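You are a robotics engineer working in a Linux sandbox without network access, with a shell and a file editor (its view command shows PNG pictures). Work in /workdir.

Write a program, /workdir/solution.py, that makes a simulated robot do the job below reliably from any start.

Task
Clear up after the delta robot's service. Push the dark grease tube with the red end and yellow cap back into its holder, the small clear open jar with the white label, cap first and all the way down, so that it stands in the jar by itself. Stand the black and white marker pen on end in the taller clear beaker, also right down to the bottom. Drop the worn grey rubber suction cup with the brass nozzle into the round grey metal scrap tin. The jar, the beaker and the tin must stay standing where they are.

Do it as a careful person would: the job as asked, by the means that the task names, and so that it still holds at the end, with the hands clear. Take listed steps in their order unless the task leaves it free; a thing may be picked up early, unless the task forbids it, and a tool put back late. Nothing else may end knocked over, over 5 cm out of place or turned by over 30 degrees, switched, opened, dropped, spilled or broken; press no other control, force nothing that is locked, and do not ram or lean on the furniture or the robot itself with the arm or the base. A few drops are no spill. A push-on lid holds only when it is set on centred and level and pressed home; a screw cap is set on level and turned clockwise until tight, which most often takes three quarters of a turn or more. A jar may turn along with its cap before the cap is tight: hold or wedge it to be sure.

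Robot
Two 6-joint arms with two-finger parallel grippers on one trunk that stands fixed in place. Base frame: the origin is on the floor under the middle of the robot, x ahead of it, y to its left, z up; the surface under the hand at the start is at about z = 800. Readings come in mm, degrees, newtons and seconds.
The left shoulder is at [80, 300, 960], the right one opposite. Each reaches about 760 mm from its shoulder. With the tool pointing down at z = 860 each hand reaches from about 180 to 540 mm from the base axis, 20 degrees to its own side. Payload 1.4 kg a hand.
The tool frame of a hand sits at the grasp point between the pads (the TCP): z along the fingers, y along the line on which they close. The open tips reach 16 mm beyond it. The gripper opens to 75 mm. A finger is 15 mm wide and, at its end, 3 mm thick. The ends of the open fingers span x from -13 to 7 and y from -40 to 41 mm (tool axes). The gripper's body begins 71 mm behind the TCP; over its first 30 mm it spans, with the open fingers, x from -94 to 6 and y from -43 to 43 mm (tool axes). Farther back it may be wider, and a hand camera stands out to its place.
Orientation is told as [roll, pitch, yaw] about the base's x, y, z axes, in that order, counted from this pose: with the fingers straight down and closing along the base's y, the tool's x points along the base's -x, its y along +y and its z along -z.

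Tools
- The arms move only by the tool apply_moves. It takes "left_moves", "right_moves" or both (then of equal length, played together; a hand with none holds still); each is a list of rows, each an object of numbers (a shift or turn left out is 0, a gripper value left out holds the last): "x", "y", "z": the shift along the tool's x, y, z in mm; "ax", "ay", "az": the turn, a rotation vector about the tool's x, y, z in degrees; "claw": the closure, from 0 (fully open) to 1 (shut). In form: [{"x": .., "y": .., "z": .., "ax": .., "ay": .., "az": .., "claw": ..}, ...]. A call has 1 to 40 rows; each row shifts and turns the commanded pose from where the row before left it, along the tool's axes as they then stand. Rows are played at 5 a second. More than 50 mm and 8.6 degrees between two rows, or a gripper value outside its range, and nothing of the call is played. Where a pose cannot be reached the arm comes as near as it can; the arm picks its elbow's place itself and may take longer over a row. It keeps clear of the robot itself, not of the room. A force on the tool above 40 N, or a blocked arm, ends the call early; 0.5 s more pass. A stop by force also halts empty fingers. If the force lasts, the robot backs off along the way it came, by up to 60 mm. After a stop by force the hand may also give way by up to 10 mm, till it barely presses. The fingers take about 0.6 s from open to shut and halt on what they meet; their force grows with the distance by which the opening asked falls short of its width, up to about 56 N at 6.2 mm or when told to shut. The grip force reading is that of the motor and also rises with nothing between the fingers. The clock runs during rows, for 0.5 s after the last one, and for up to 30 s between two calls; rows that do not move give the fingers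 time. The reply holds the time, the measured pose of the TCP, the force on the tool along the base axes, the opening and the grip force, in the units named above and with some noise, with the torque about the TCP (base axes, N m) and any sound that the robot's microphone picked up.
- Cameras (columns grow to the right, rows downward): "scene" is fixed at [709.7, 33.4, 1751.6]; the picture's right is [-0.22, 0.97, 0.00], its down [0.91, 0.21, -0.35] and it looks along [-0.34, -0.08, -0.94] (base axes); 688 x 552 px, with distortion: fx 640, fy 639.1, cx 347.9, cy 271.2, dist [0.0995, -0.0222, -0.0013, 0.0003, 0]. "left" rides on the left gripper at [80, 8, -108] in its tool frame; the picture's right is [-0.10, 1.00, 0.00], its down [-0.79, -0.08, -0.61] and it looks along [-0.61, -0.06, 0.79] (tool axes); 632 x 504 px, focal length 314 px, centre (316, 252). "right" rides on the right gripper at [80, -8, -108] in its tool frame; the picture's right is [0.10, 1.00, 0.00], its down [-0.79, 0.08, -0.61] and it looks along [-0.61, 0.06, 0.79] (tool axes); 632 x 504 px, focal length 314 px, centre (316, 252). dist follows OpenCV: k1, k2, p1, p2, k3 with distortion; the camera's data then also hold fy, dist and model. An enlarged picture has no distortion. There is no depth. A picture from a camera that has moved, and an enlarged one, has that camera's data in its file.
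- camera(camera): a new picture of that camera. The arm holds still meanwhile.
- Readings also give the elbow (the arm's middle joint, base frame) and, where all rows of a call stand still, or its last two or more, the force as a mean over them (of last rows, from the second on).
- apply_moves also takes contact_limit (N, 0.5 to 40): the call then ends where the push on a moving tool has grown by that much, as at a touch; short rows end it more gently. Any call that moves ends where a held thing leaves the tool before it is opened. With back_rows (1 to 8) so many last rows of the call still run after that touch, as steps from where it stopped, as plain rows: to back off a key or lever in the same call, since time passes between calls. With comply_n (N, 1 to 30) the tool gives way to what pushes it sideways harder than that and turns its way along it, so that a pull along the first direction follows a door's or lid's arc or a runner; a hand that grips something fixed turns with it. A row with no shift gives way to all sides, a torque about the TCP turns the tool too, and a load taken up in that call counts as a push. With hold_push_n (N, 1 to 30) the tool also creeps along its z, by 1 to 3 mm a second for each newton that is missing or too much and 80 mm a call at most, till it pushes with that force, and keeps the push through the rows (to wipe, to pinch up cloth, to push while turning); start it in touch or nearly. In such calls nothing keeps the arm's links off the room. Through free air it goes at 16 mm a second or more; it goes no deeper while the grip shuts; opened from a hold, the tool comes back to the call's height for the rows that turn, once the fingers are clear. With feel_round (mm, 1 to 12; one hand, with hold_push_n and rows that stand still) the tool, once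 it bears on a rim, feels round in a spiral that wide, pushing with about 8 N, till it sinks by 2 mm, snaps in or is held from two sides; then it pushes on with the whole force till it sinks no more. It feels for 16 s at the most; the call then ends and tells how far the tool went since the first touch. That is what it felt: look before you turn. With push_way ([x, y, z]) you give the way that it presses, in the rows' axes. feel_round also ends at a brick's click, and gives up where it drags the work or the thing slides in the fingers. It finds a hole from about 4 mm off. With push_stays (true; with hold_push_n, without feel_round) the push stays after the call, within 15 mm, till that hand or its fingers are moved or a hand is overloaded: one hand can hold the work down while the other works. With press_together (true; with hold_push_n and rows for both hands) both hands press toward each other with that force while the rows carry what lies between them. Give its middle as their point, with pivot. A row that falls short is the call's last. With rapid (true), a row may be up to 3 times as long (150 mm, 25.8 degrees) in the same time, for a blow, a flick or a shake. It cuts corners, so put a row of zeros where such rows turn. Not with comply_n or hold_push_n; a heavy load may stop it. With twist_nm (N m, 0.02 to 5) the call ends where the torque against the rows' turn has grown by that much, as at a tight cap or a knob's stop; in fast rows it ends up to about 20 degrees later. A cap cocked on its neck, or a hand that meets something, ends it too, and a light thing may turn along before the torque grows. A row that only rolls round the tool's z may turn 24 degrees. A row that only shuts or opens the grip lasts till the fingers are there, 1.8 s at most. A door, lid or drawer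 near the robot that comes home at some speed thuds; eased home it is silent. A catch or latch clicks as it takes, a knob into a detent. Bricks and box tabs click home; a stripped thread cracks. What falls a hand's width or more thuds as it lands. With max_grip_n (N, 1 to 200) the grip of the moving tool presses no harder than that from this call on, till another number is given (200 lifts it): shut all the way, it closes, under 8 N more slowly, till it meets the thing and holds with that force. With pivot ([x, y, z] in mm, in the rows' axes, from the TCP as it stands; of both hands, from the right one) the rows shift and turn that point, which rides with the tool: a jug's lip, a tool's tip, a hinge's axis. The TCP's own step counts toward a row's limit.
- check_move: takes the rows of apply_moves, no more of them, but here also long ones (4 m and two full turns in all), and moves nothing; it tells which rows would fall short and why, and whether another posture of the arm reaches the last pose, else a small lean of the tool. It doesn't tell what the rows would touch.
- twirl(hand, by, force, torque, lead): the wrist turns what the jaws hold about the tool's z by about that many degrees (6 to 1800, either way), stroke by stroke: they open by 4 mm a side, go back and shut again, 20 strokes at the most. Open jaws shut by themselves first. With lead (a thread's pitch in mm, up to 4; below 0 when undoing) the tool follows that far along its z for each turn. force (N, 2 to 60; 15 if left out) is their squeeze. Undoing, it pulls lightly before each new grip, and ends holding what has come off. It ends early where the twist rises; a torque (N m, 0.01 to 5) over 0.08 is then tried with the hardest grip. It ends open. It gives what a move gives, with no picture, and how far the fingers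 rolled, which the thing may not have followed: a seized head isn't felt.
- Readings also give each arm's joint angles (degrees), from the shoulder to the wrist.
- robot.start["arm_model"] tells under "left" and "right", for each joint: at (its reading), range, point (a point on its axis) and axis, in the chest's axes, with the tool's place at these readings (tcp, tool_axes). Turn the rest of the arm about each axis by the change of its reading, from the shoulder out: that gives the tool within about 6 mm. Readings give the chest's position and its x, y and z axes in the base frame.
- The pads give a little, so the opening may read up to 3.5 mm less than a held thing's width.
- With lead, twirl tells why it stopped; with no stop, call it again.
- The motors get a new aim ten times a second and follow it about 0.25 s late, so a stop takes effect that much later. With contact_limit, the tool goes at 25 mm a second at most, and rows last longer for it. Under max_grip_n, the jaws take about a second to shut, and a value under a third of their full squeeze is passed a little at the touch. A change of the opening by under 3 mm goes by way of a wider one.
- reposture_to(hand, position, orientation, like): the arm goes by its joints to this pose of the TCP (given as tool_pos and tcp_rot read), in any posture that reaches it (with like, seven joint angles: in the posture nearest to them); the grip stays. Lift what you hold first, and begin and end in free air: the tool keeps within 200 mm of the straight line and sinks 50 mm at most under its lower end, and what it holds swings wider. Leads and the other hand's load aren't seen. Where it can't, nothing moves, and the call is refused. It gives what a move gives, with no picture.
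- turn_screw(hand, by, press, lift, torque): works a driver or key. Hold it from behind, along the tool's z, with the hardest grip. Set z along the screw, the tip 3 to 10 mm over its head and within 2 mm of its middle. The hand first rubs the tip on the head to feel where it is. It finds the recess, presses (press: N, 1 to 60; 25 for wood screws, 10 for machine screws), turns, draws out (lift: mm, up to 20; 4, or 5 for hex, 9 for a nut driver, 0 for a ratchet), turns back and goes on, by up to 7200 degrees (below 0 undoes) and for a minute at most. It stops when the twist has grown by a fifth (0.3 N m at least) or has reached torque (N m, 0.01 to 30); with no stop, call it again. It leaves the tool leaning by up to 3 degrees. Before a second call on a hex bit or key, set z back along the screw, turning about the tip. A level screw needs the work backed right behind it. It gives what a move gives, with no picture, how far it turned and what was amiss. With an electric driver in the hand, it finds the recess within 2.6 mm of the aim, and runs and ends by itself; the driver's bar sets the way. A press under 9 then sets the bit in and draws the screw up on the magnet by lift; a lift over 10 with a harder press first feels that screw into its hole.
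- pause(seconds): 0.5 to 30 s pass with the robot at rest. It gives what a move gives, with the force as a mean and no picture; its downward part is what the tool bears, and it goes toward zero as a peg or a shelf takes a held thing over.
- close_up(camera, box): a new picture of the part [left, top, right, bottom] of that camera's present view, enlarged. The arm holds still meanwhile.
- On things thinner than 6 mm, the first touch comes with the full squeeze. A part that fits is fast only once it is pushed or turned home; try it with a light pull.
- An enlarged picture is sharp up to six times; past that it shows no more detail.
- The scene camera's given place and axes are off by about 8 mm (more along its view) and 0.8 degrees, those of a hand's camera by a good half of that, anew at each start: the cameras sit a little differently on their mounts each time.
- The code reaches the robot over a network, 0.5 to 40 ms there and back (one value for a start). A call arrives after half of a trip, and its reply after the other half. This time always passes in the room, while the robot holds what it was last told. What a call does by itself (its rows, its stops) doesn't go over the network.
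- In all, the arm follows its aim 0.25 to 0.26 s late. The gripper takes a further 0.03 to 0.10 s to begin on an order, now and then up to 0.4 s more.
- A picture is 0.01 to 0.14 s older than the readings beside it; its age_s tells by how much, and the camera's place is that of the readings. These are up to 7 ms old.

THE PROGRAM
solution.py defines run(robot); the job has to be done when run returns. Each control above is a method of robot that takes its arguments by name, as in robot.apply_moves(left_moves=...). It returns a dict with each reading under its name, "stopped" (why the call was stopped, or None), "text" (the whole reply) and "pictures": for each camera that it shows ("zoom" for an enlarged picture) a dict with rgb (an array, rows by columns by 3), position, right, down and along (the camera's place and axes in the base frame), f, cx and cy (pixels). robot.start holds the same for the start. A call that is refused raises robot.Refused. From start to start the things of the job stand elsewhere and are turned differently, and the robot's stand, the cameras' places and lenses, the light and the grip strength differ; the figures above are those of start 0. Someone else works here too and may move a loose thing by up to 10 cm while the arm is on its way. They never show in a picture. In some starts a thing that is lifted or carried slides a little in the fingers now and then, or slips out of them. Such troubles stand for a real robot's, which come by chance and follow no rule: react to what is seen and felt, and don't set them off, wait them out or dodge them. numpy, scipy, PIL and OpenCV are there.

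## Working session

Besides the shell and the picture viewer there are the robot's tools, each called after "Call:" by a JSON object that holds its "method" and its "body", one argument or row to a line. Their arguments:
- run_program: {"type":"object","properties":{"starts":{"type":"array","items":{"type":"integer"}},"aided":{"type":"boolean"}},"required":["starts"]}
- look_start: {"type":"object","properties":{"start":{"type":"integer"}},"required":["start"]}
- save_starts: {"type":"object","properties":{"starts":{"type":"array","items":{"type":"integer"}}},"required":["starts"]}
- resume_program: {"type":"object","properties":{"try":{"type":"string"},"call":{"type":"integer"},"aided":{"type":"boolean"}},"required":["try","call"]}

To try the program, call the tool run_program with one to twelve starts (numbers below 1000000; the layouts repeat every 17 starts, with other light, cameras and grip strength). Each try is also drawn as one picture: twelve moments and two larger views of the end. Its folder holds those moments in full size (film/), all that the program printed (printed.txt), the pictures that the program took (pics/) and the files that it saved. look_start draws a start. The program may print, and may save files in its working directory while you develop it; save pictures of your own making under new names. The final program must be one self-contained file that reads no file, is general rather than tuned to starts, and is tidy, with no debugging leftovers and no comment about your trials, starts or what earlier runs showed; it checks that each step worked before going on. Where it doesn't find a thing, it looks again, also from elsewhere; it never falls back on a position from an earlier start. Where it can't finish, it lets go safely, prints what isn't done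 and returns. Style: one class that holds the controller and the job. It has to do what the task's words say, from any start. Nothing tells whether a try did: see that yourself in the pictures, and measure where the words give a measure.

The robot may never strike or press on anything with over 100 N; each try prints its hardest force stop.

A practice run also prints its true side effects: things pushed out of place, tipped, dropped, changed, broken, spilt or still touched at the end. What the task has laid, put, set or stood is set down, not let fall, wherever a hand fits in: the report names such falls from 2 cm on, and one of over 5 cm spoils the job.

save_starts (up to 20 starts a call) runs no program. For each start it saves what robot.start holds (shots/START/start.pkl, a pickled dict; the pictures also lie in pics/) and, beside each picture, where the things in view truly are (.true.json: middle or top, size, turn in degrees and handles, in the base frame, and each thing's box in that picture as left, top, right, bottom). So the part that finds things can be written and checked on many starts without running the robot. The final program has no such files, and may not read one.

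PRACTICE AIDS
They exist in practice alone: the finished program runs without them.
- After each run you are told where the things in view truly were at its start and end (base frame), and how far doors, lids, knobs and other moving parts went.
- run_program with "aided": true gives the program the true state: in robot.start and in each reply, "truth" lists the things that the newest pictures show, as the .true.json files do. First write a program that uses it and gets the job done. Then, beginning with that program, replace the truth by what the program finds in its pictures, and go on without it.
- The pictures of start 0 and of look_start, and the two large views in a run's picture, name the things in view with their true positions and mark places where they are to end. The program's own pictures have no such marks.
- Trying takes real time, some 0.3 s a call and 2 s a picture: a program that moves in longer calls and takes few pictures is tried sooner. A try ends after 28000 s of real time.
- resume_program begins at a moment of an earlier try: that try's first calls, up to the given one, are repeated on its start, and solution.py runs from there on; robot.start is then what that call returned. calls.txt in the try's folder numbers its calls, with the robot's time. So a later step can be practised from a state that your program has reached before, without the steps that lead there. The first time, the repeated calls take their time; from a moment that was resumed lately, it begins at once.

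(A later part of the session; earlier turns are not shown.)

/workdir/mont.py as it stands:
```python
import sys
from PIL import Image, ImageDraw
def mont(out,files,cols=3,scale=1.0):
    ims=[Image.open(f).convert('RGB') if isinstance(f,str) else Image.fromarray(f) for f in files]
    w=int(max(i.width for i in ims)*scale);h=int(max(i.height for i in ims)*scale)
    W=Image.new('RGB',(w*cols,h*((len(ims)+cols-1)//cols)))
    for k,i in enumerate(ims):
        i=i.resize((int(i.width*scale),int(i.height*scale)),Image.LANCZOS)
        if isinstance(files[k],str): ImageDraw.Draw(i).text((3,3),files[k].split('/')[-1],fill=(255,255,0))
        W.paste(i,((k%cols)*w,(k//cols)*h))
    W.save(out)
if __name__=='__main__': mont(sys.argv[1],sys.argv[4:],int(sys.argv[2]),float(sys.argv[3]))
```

Call:
{"method": "resume_program", "body": {
  "try": "043_start5113",
  "call": 74
}}

```text
start 5113: the program ran to its end; ended at 96 s after 0 calls; force stops 0; side effects: none; picture: runs/047_start5113/film.png
truly, at the start (base frame, mm): grease tube middle [470.0, 200.0, 875.0], turned -90.0 degrees; nut jar middle [530.0, 70.0, 834.0], turned -90.0 degrees; worn suction cup middle [584.0, -180.0, 823.0], turned 51.0 degrees; scrap tin middle [711.0, -36.0, 830.0], turned -46.0 degrees; marker pen middle [420.0, -70.0, 809.0], turned -90.0 degrees; water beaker middle [576.0, -35.0, 850.0], turned -43.0 degrees; down key middle [588.0, -292.0, 867.0], slid to -0.0 (shut 0.0, open 4.0); red reject tray middle [640.0, 350.0, 815.0], turned -93.0 degrees; home key middle [588.0, -480.0, 867.0], slid to -0.0 (shut 0.0, open 4.0); up key middle [658.0, -292.0, 867.0], slid to -0.0 (shut 0.0, open 4.0); sample tile middle [640.0, 185.0, 809.0], turned -89.0 degrees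; in key middle [666.0, -385.0, 867.0], slid to -0.0 (shut 0.0, open 4.0); blue tile tray middle [640.0, 185.0, 815.0], turned -88.0 degrees; spray bottle middle [600.0, 510.0, 935.0], turned -10.0 degrees; cycle stop key middle [588.0, -535.0, 867.0], slid to -0.0 (shut 0.0, open 4.0); spray bottle trigger middle [564.0, 516.0, 1025.0], turned to -0.0 degrees (shut 0.0, open 20.0)
truly, at the end (base frame, mm): grease tube middle [534.0, 67.0, 879.0], turned -30.0 degrees; nut jar middle [530.0, 70.0, 834.0], turned -90.0 degrees; worn suction cup middle [584.0, -180.0, 823.0], turned 51.0 degrees; scrap tin middle [711.0, -36.0, 830.0], turned -46.0 degrees; marker pen middle [414.0, -76.0, 809.0], turned -91.0 degrees; water beaker middle [576.0, -35.0, 850.0], turned -43.0 degrees; down key middle [588.0, -292.0, 867.0], slid to -0.0 (shut 0.0, open 4.0); tile chip middle [694.0, -48.0, 809.0], turned -46.0 degrees; up key middle [658.0, -292.0, 867.0], slid to -0.0 (shut 0.0, open 4.0); jog-left key middle [624.0, -342.0, 867.0], slid to -0.0 (shut 0.0, open 4.0); tile chip middle [711.0, -35.0, 809.0], turned -46.0 degrees; out key middle [580.0, -385.0, 867.0], slid to -0.0 (shut 0.0, open 4.0); tile chip middle [728.0, -23.0, 809.0], turned -46.0 degrees; in key middle [666.0, -385.0, 867.0], slid to -0.0 (shut 0.0, open 4.0); sample tile middle [640.0, 185.0, 809.0], turned -89.0 degrees; blue tile tray middle [640.0, 185.0, 815.0], turned -88.0 degrees
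truly, parts that move: down key slides from 0 (shut) to 4 (open) mm: -0 at the start, -0 to -0 on the way, -0 at the end; home key slides from 0 (shut) to 4 (open) mm: -0 at the start, -0 to -0 on the way, -0 at the end; up key slides from 0 (shut) to 4 (open) mm: -0 at the start, -0 to -0 on the way, -0 at the end; in key slides from 0 (shut) to 4 (open) mm: -0 at the start, -0 to -0 on the way, -0 at the end; cycle stop key slides from 0 (shut) to 4 (open) mm: -0 at the start, -0 to -0 on the way, -0 at the end; spray bottle trigger turns from 0 (shut) to 20 (open) degrees: -0 at the start, -0 to -0 on the way, -0 at the end; turn key slides from 0 (shut) to 4 (open) mm: -0 at the start, -0 to -0 on the way, -0 at the end; start key slides from 0 (shut) to 4 (open) mm: -0 at the start, -0 to -0 on the way, -0 at the end
stopped: stopped in row 5 (right hand): the held thing left the tool; the commanded pose is now the measured one
time: 96.5
left_tool_pos: [261.2, 281.8, 1021.2]
left_tcp_rot: [4.1, -51.7, -38.2]
left_force: [0.1, -0.1, -0.7]
left_moment: [0.02, 0.0, 0.0]
left_finger_gap: 74.9
left_finger_force: 0.1
left_joint angles: [-17.7, -45.9, 0.0, 133.0, 54.0, 52.6, -40.2]
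left_elbow: [-102.1, 249.1, 1144.2]
right_tool_pos: [415.2, -114.8, 843.4]
right_tcp_rot: [1.3, 10.5, -88.9]
right_force: [1.4, 0.3, -0.6]
right_moment: [-0.01, 0.03, -0.03]
right_finger_gap: 0.0
right_finger_force: 19.7
right_joint angles: [17.6, 27.8, 0.0, 104.6, 43.4, 80.3, 107.0]
right_elbow: [196.9, -256.8, 1192.9]
right joints allow a turn about the tool's z of: [10.0, -230.0]
chest position: [0.2, 0.2, 960.0]
chest axes: [[1.0, 0.0, 0.0], [0.0, 1.0, 0.0], [0.0, 0.0, 1.0]]
stopped in row 5 (right hand): the held thing left the tool; the commanded pose is now the measured one
```

```bash
cd /workdir; cp final_v6.py solution.py; cmp solution.py final_v6.py && cmp solution.py runs/043_start5116/solution.py && echo restored; for d in $(ls -d runs/* | tail -4); do echo "== $d"; cut -c1-260 $d/printed.txt | grep -v -i "joint\|elbow\|chest\|moment"; done
```

```text
restored
== runs/044_start5109
stopped: stopped in row 7 (left hand): the held thing left the tool; the commanded pose is now the measured one
time: 38.4
left_tool_pos: [437.8, 172.3, 984.3]
left_tcp_rot: [2.4, -31.1, -80.7]
left_force: [2.6, -0.5, 2.1]
left_finger_gap: 0.0
left_finger_force: 0.1
right_tool_pos: [258.4, -281.4, 1021.2]
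right_tcp_rot: [-0.8, -51.8, 35.5]
right_force: [0.5, -0.6, 1.1]
right_finger_gap: 74.9
right_finger_force: 0.1
stopped in row 7 (left hand): the held thing left the tool; the commanded pose is now the measured one
== runs/045_start5111
stopped: stopped in row 9 (right hand): the held thing left the tool; the commanded pose is now the measured one
time: 119.5
left_tool_pos: [257.2, 280.9, 1020.4]
left_tcp_rot: [0.3, -51.8, -35.2]
left_force: [0.6, 1.4, 0.3]
left_finger_gap: 75.0
left_finger_force: 0.1
right_tool_pos: [394.8, 32.3, 895.9]
right_tcp_rot: [-14.0, -12.9, 75.4]
right_force: [-2.1, -0.7, -0.5]
right_finger_gap: 0.0
right_finger_force: 0.0
stopped in row 9 (right hand): the held thing left the tool; the commanded pose is now the measured one
== runs/046_start5105
stopped: stopped in row 7 (right hand): the held thing left the tool; the commanded pose is now the measured one
time: 147.2
left_tool_pos: [260.9, 286.1, 1026.9]
left_tcp_rot: [9.7, -52.7, -43.5]
left_force: [-0.2, -1.5, -0.1]
left_finger_gap: 75.1
left_finger_force: 0.1
right_tool_pos: [587.1, -137.5, 911.7]
right_tcp_rot: [3.7, -46.8, 13.9]
right_force: [1.7, 0.3, 1.4]
right_finger_gap: 19.1
right_finger_force: 0.0
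stopped in row 7 (right hand): the held thing left the tool; the commanded pose is now the measured one
== runs/047_start5113
stopped: stopped in row 5 (right hand): the held thing left the tool; the commanded pose is now the measured one
time: 96.5
left_tool_pos: [261.2, 281.8, 1021.2]
left_tcp_rot: [4.1, -51.7, -38.2]
left_force: [0.1, -0.1, -0.7]
left_finger_gap: 74.9
left_finger_force: 0.1
right_tool_pos: [415.2, -114.8, 843.4]
right_tcp_rot: [1.3, 10.5, -88.9]
right_force: [1.4, 0.3, -0.6]
right_finger_gap: 0.0
right_finger_force: 19.7
stopped in row 5 (right hand): the held thing left the tool; the commanded pose is now the measured one
```

```bash
cd /workdir; cmp solution.py final_v6.py && echo final; A=runs/042_start5107/pics; B=runs/043_start5109/pics; python3 mont.py tmp/m1.png 4 0.54 $A/075_scene.png $A/079_right.png $A/085_right.png $A/089_scene.png $B/095_scene.png $B/098_right.png $B/099_scene.png $B/103_scene.png
```

```text
final
```

View /workdir/tmp/m1.png

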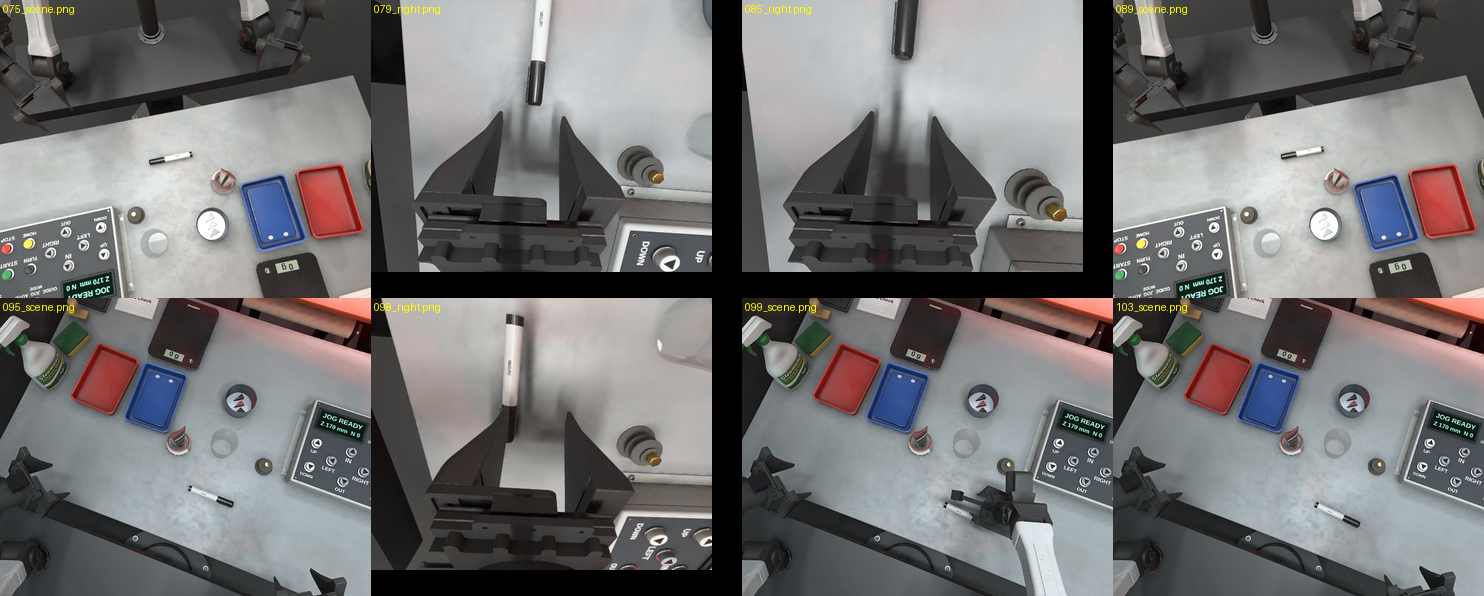

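Call:
{"method": "run_program", "body": {
  "starts": [6120,6127,6134]
}}

```text
start 6120: the program ran to its end; ended at 211 s after 164 calls; force stops 0; side effects: none; picture: runs/048_start6120/film.png
truly, at the start (base frame, mm): grease tube middle [420.0, 150.0, 875.0], turned -90.0 degrees; nut jar middle [480.0, 20.0, 834.0], turned -90.0 degrees; worn suction cup middle [551.0, -209.0, 823.0], turned 54.0 degrees; scrap tin middle [653.0, -75.0, 830.0], turned -160.0 degrees; marker pen middle [370.0, -120.0, 809.0], turned -90.0 degrees; water beaker middle [506.0, -97.0, 850.0], turned 136.0 degrees; down key middle [538.0, -342.0, 867.0], slid to -0.0 (shut 0.0, open 4.0); red reject tray middle [590.0, 300.0, 815.0], turned -93.0 degrees; up key middle [608.0, -342.0, 867.0], slid to -0.0 (shut 0.0, open 4.0); spray bottle middle [550.0, 460.0, 935.0], turned -10.0 degrees; spray bottle trigger middle [514.0, 466.0, 1025.0], turned to -0.0 degrees (shut 0.0, open 20.0); jog-right key middle [574.0, -478.0, 867.0], slid to -0.0 (shut 0.0, open 4.0); in key middle [616.0, -435.0, 867.0], slid to -0.0 (shut 0.0, open 4.0); sample tile middle [590.0, 135.0, 809.0], turned -89.0 degrees; blue tile tray middle [590.0, 135.0, 815.0], turned -88.0 degrees; home key middle [538.0, -530.0, 867.0], slid to -0.0 (shut 0.0, open 4.0)
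truly, at the end (base frame, mm): grease tube middle [485.0, 16.0, 879.0], turned -31.0 degrees; nut jar middle [481.0, 20.0, 834.0], turned -90.0 degrees; worn suction cup middle [666.0, -71.0, 836.0], turned 106.0 degrees; scrap tin middle [653.0, -75.0, 830.0], turned -160.0 degrees; marker pen middle [508.0, -93.0, 871.0], turned 14.0 degrees; water beaker middle [506.0, -97.0, 850.0], turned 136.0 degrees; spray bottle trigger middle [514.0, 466.0, 1025.0], turned to -0.0 degrees (shut 0.0, open 20.0); down key middle [538.0, -342.0, 867.0], slid to -0.0 (shut 0.0, open 4.0); out key middle [530.0, -435.0, 867.0], slid to -0.0 (shut 0.0, open 4.0); spray bottle middle [550.0, 460.0, 935.0], turned -10.0 degrees; jog-left key middle [574.0, -392.0, 867.0], slid to -0.0 (shut 0.0, open 4.0); up key middle [608.0, -342.0, 867.0], slid to -0.0 (shut 0.0, open 4.0); red reject tray middle [590.0, 300.0, 815.0], turned -93.0 degrees; jog-right key middle [574.0, -478.0, 867.0], slid to -0.0 (shut 0.0, open 4.0); home key middle [538.0, -530.0, 867.0], slid to -0.0 (shut 0.0, open 4.0); in key middle [616.0, -435.0, 867.0], slid to -0.0 (shut 0.0, open 4.0)
truly, parts that move: down key slides from 0 (shut) to 4 (open) mm: -0 at the start, -0 to -0 on the way, -0 at the end; up key slides from 0 (shut) to 4 (open) mm: -0 at the start, -0 to -0 on the way, -0 at the end; spray bottle trigger turns from 0 (shut) to 20 (open) degrees: -0 at the start, -0 to -0 on the way, -0 at the end; jog-right key slides from 0 (shut) to 4 (open) mm: -0 at the start, -0 to -0 on the way, -0 at the end; in key slides from 0 (shut) to 4 (open) mm: -0 at the start, -0 to -0 on the way, -0 at the end; home key slides from 0 (shut) to 4 (open) mm: -0 at the start, -0 to -0 on the way, -0 at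 the end; turn key slides from 0 (shut) to 4 (open) mm: -0 at the start, -0 to -0 on the way, -0 at the end; cycle stop key slides from 0 (shut) to 4 (open) mm: -0 at the start, -0 to -0 on the way, -0 at the end

start 6127: the program ran to its end; ended at 186 s after 147 calls; force stops 0; side effects: none; picture: runs/048_start6127/film.png
truly, at the start (base frame, mm): grease tube middle [420.0, 250.0, 875.0], turned -90.0 degrees; nut jar middle [480.0, 120.0, 834.0], turned -90.0 degrees; worn suction cup middle [519.0, -153.0, 823.0], turned 87.0 degrees; scrap tin middle [592.0, 58.0, 830.0], turned 105.0 degrees; marker pen middle [370.0, -20.0, 809.0], turned -90.0 degrees; water beaker middle [609.0, -103.0, 850.0], turned 22.0 degrees; down key middle [538.0, -242.0, 867.0], slid to -0.0 (shut 0.0, open 4.0); jog-left key middle [574.0, -292.0, 867.0], slid to -0.0 (shut 0.0, open 4.0); home key middle [538.0, -430.0, 867.0], slid to -0.0 (shut 0.0, open 4.0); jog-right key middle [574.0, -378.0, 867.0], slid to -0.0 (shut 0.0, open 4.0); up key middle [608.0, -242.0, 867.0], slid to -0.0 (shut 0.0, open 4.0); cycle stop key middle [538.0, -485.0, 867.0], slid to -0.0 (shut 0.0, open 4.0); turn key middle [602.0, -430.0, 867.0], slid to -0.0 (shut 0.0, open 4.0); start key middle [602.0, -485.0, 867.0], slid to -0.0 (shut 0.0, open 4.0); sample tile middle [590.0, 235.0, 809.0], turned -89.0 degrees; blue tile tray middle [590.0, 235.0, 815.0], turned -88.0 degrees
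truly, at the end (base frame, mm): grease tube middle [483.0, 125.0, 879.0], turned -131.0 degrees; nut jar middle [480.0, 120.0, 834.0], turned -90.0 degrees; worn suction cup middle [599.0, 59.0, 838.0], turned 154.0 degrees; scrap tin middle [592.0, 58.0, 830.0], turned 105.0 degrees; marker pen middle [613.0, -101.0, 871.0], turned 19.0 degrees; water beaker middle [609.0, -103.0, 850.0], turned 22.0 degrees; out key middle [530.0, -335.0, 867.0], slid to -0.0 (shut 0.0, open 4.0); down key middle [538.0, -242.0, 867.0], slid to -0.0 (shut 0.0, open 4.0); jog-left key middle [574.0, -292.0, 867.0], slid to -0.0 (shut 0.0, open 4.0); home key middle [538.0, -430.0, 867.0], slid to -0.0 (shut 0.0, open 4.0); jog-right key middle [574.0, -378.0, 867.0], slid to -0.0 (shut 0.0, open 4.0); cycle stop key middle [538.0, -485.0, 867.0], slid to -0.0 (shut 0.0, open 4.0); up key middle [608.0, -242.0, 867.0], slid to -0.0 (shut 0.0, open 4.0); spray bottle trigger middle [514.0, 566.0, 1025.0], turned to -0.0 degrees (shut 0.0, open 20.0); in key middle [616.0, -335.0, 867.0], slid to -0.0 (shut 0.0, open 4.0); sample tile middle [590.0, 235.0, 809.0], turned -89.0 degrees
truly, parts that move: down key slides from 0 (shut) to 4 (open) mm: -0 at the start, -0 to -0 on the way, -0 at the end; jog-left key slides from 0 (shut) to 4 (open) mm: -0 at the start, -0 to -0 on the way, -0 at the end; home key slides from 0 (shut) to 4 (open) mm: -0 at the start, -0 to -0 on the way, -0 at the end; jog-right key slides from 0 (shut) to 4 (open) mm: -0 at the start, -0 to -0 on the way, -0 at the end; up key slides from 0 (shut) to 4 (open) mm: -0 at the start, -0 to -0 on the way, -0 at the end; cycle stop key slides from 0 (shut) to 4 (open) mm: -0 at the start, -0 to -0 on the way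, -0 at the end; turn key slides from 0 (shut) to 4 (open) mm: -0 at the start, -0 to -0 on the way, -0 at the end; start key slides from 0 (shut) to 4 (open) mm: -0 at the start, -0 to -0 on the way, -0 at the end

start 6134: the program ran to its end; ended at 197 s after 160 calls; force stops 0; side effects: none; picture: runs/048_start6134/film.png
truly, at the start (base frame, mm): grease tube middle [420.0, 200.0, 875.0], turned -90.0 degrees; nut jar middle [480.0, 70.0, 834.0], turned -90.0 degrees; worn suction cup middle [539.0, -204.0, 823.0], turned 130.0 degrees; scrap tin middle [616.0, -93.0, 830.0], turned 4.0 degrees; marker pen middle [370.0, -70.0, 809.0], turned -90.0 degrees; water beaker middle [479.0, -96.0, 850.0], turned 101.0 degrees; down key middle [538.0, -292.0, 867.0], slid to -0.0 (shut 0.0, open 4.0); out key middle [530.0, -385.0, 867.0], slid to -0.0 (shut 0.0, open 4.0); jog-left key middle [574.0, -342.0, 867.0], slid to -0.0 (shut 0.0, open 4.0); up key middle [608.0, -292.0, 867.0], slid to -0.0 (shut 0.0, open 4.0); red reject tray middle [590.0, 350.0, 815.0], turned -93.0 degrees; jog-right key middle [574.0, -428.0, 867.0], slid to -0.0 (shut 0.0, open 4.0); home key middle [538.0, -480.0, 867.0], slid to -0.0 (shut 0.0, open 4.0); in key middle [616.0, -385.0, 867.0], slid to -0.0 (shut 0.0, open 4.0); sample tile middle [590.0, 185.0, 809.0], turned -89.0 degrees; blue tile tray middle [590.0, 185.0, 815.0], turned -88.0 degrees
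truly, at the end (base frame, mm): grease tube middle [482.0, 68.0, 879.0], turned -30.0 degrees; nut jar middle [480.0, 70.0, 834.0], turned -90.0 degrees; worn suction cup middle [632.0, -87.0, 838.0], turned 56.0 degrees; scrap tin middle [616.0, -93.0, 830.0], turned 4.0 degrees; marker pen middle [479.0, -97.0, 871.0], turned 33.0 degrees; water beaker middle [479.0, -96.0, 850.0], turned 101.0 degrees; down key middle [538.0, -292.0, 867.0], slid to -0.0 (shut 0.0, open 4.0); out key middle [530.0, -385.0, 867.0], slid to -0.0 (shut 0.0, open 4.0); spray bottle trigger middle [514.0, 516.0, 1025.0], turned to -0.0 degrees (shut 0.0, open 20.0); jog-left key middle [574.0, -342.0, 867.0], slid to -0.0 (shut 0.0, open 4.0); up key middle [608.0, -292.0, 867.0], slid to -0.0 (shut 0.0, open 4.0); home key middle [538.0, -480.0, 867.0], slid to -0.0 (shut 0.0, open 4.0); jog-right key middle [574.0, -428.0, 867.0], slid to -0.0 (shut 0.0, open 4.0); spray bottle middle [550.0, 510.0, 935.0], turned -10.0 degrees; red reject tray middle [590.0, 350.0, 815.0], turned -93.0 degrees; sample tile middle [590.0, 185.0, 809.0], turned -89.0 degrees
truly, parts that move: down key slides from 0 (shut) to 4 (open) mm: -0 at the start, -0 to -0 on the way, -0 at the end; out key slides from 0 (shut) to 4 (open) mm: -0 at the start, -0 to -0 on the way, -0 at the end; jog-left key slides from 0 (shut) to 4 (open) mm: -0 at the start, -0 to -0 on the way, -0 at the end; up key slides from 0 (shut) to 4 (open) mm: -0 at the start, -0 to -0 on the way, -0 at the end; jog-right key slides from 0 (shut) to 4 (open) mm: -0 at the start, -0 to -0 on the way, -0 at the end; home key slides from 0 (shut) to 4 (open) mm: -0 at the start, -0 to -0 on the way, -0 at the end; in key slides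 from 0 (shut) to 4 (open) mm: -0 at the start, -0 to -0 on the way, -0 at the end; turn key slides from 0 (shut) to 4 (open) mm: -0 at the start, -0 to -0 on the way, -0 at the end
```

```bash
cd /workdir; cmp solution.py final_v6.py && echo final; for r in 042_start5100 042_start5101 042_start5103 042_start5106 043_start5110 043_start5114 043_start5115 043_start5116 048_start6120 048_start6127 048_start6134; do echo "== $r [$(cat runs/$r/printed.txt)]"; awk '{k=substr($4,1,2); if(k=="ap") printf "%s", (($2-t)<1.15?".":"M"); else printf "%s", (k=="ca"?"c":"z"); t=$2} END{print ""}' runs/$r/calls.txt; done; r=048_start6120; awk '{k=substr($4,1,2); if(k=="ap") printf "%s:%.1f ", $1,$2-t; else printf "%s ", (k=="ca"?"c":"z"); t=$2} END{print ""}' runs/$r/calls.txt
```

```text
final
== 042_start5100 []
MMMMczzzzzzcccMccM.cM.cMMMcccMcccMM...cccM...cccM..MMMMczcMccM...cM...cM.MMMcccMcccMMcccM.cccMMMMMczcMcccMMczMccM.cM...cMMMcccMcccMM.cccM.cccMMMMczczczcz
== 042_start5101 []
MMMMczzzzzzcccMccM.cMcMMMcccMcccMMcccM..cccM...MMMMczcMccM...cMMczMccM.cM...cMMMcccM.cccMM...cccM.cccM...MMMMczcMccM.cM..cMMMcccMcccMMcccMcccM...MMMczczczcz
== 042_start5103 []
MMMMczzzzzzcccMccM...cM...cMMMcccMcccMM.cccM.cccMMMMMczcMccM.cM...cMMMcccM.cccMMcccMcccM..MMMMczzcMccM...cM...cMMMcccMcccMMMcccM.cccMMMMczczczzcz
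== 042_start5106 []
MMMMczzzzzzcccMccM.cMcMMMcccMcccMM.cccM..cccM...MMMMczcMccM...cM.cMMMcccMMcccMMcccM...cccM.MMMMczzcMccM...cM...cMMMcccMcccMM.cccM...cccM...MMMczczczzcz
== 043_start5110 []
MMMMczzzzzzcccMccM...cM...cMMMcccMcccMM..cccM.cccM...MMMMczcMccM.cM.cMMMcccM.cccMMcccM.cccMMMMMczcMccM...cM...cMMMcccMcccMMcccM...cccMMMMczczczcz
== 043_start5114 []
MMMMczzzzzzcccMcMcM...cM.cMMMcccMcccMM...cccM.cccMMMMMczcMccM...cM.cMMMcccM.cccMMcccM.cccM...MMMMczcMccM...cM.cMMMcccMcccMM..cccM.cccMMMMczczczzcz
== 043_start5115 []
MMMMczzzzzzcccMcMcM.cM...cM...MMMcccMcccMMcccMcccMMMMMczcMccMcM.cMMMcccMcccMMcccMcccM.MMMMczcMccM...cM.cMMMcccMcccMM...cccM...cccM.MMMczczczcz
== 043_start5116 []
MMMMczzzzzzcccMccM...cM..cMMMcccMcccMM..cccM.cccM.MMMMczcMccM...cM.cMMMcccM.cccMM...cccM.cccM...MMMMczzcMccM...cM.cMMMcccMcccMMcccM.cccM...MMMczczczzcz
== 048_start6120 []
MMMMczzzzzzcccMccM.cM...cM...MMMcccMcccMM.cccM.cccM...MMMMczcMccM...cM...cMMMcccMcccMM.cccM.cccMMMMMczcMcccMMczMccM...cM...cM...MMMcccMcccMM...cccM..cccMMMMczczczcz
== 048_start6127 []
MMMMczzzzzzcccMccM...cM...cM...MMMcccMcccMM.cccMcccMMMMMczcMccM.cM...cMMMcccMcccMM.cccM...cccM.MMMMczcMcMcM.cMcMMMcccMcccMMcccM...cccM..MMMczczczcz
== 048_start6134 []
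MMMMczzzzzzcccMcMcM..cM...cMMMcccMcccMMcccM...cccM...MMMMczcMccM...cM...cMMMcccM.cccMM...cccM.cccM...MMMMczcMccM...cM...cM.MMMcccMcccMM...cccM...cccMMMMczczczcz
1:1.9 2:3.4 3:1.7 4:3.3 c z z z z z z c c c 15:3.8 c c 18:2.2 19:1.0 c 21:1.9 22:0.9 23:0.9 24:0.9 c 26:1.6 27:0.9 28:0.9 29:1.0 30:2.4 31:1.7 32:2.1 c c c 36:22.4 c c c 40:3.9 41:1.3 42:0.9 c c c 46:4.3 47:1.0 c c c 51:3.8 52:1.0 53:0.9 54:0.9 55:1.3 56:1.6 57:2.3 58:3.6 c z c 62:4.9 c c 65:2.1 66:0.9 67:0.9 68:0.9 c 70:2.0 71:0.9 72:1.0 73:0.9 c 75:2.0 76:1.9 77:1.5 c c c 81:8.2 c c c 85:2.7 86:1.5 87:1.0 c c c 91:3.4 92:0.9 c c c 96:4.4 97:1.3 98:1.6 99:2.3 100:3.2 c z c 104:5.7 c c c 108:2.7 109:2.7 c z 112:6.2 c c 115:2.1 116:0.9 117:0.9 118:0.9 c 120:1.9 121:0.9 122:0.9 123:0.9 c 125:1.4 126:1.0 127:0.9 128:0.9 129:2.1 130:1.9 131:1.5 c c c 135:6.2 c c c 139:2.2 140:1.3 141:0.9 142:1.0 143:0.9 c c c 147:2.0 148:1.0 149:0.9 c c c 153:1.7 154:1.5 155:2.4 156:4.4 c z c z c z c z 
```

View /workdir/runs/048_start6120/film.png

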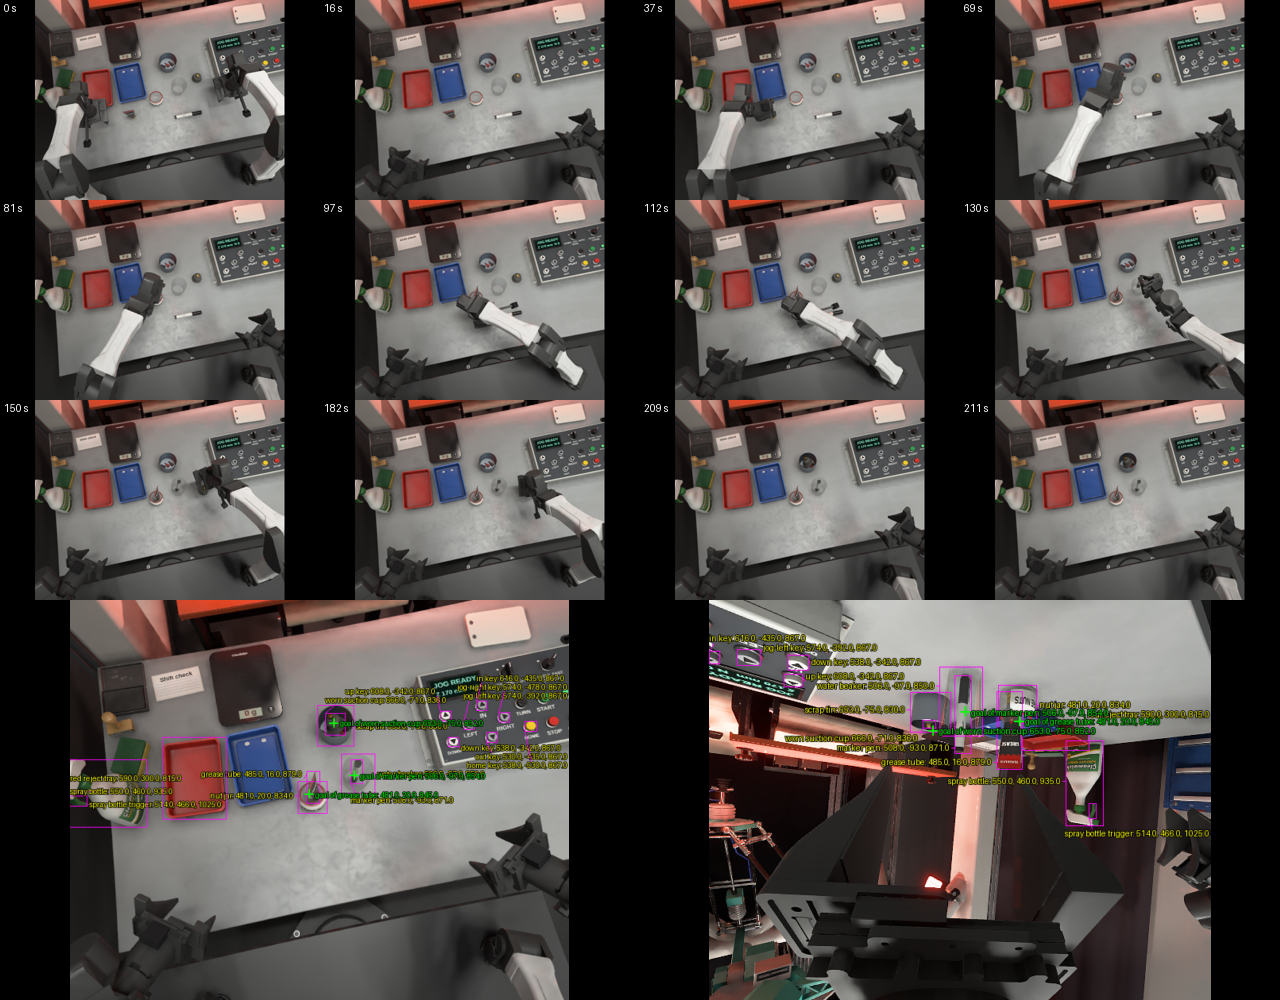

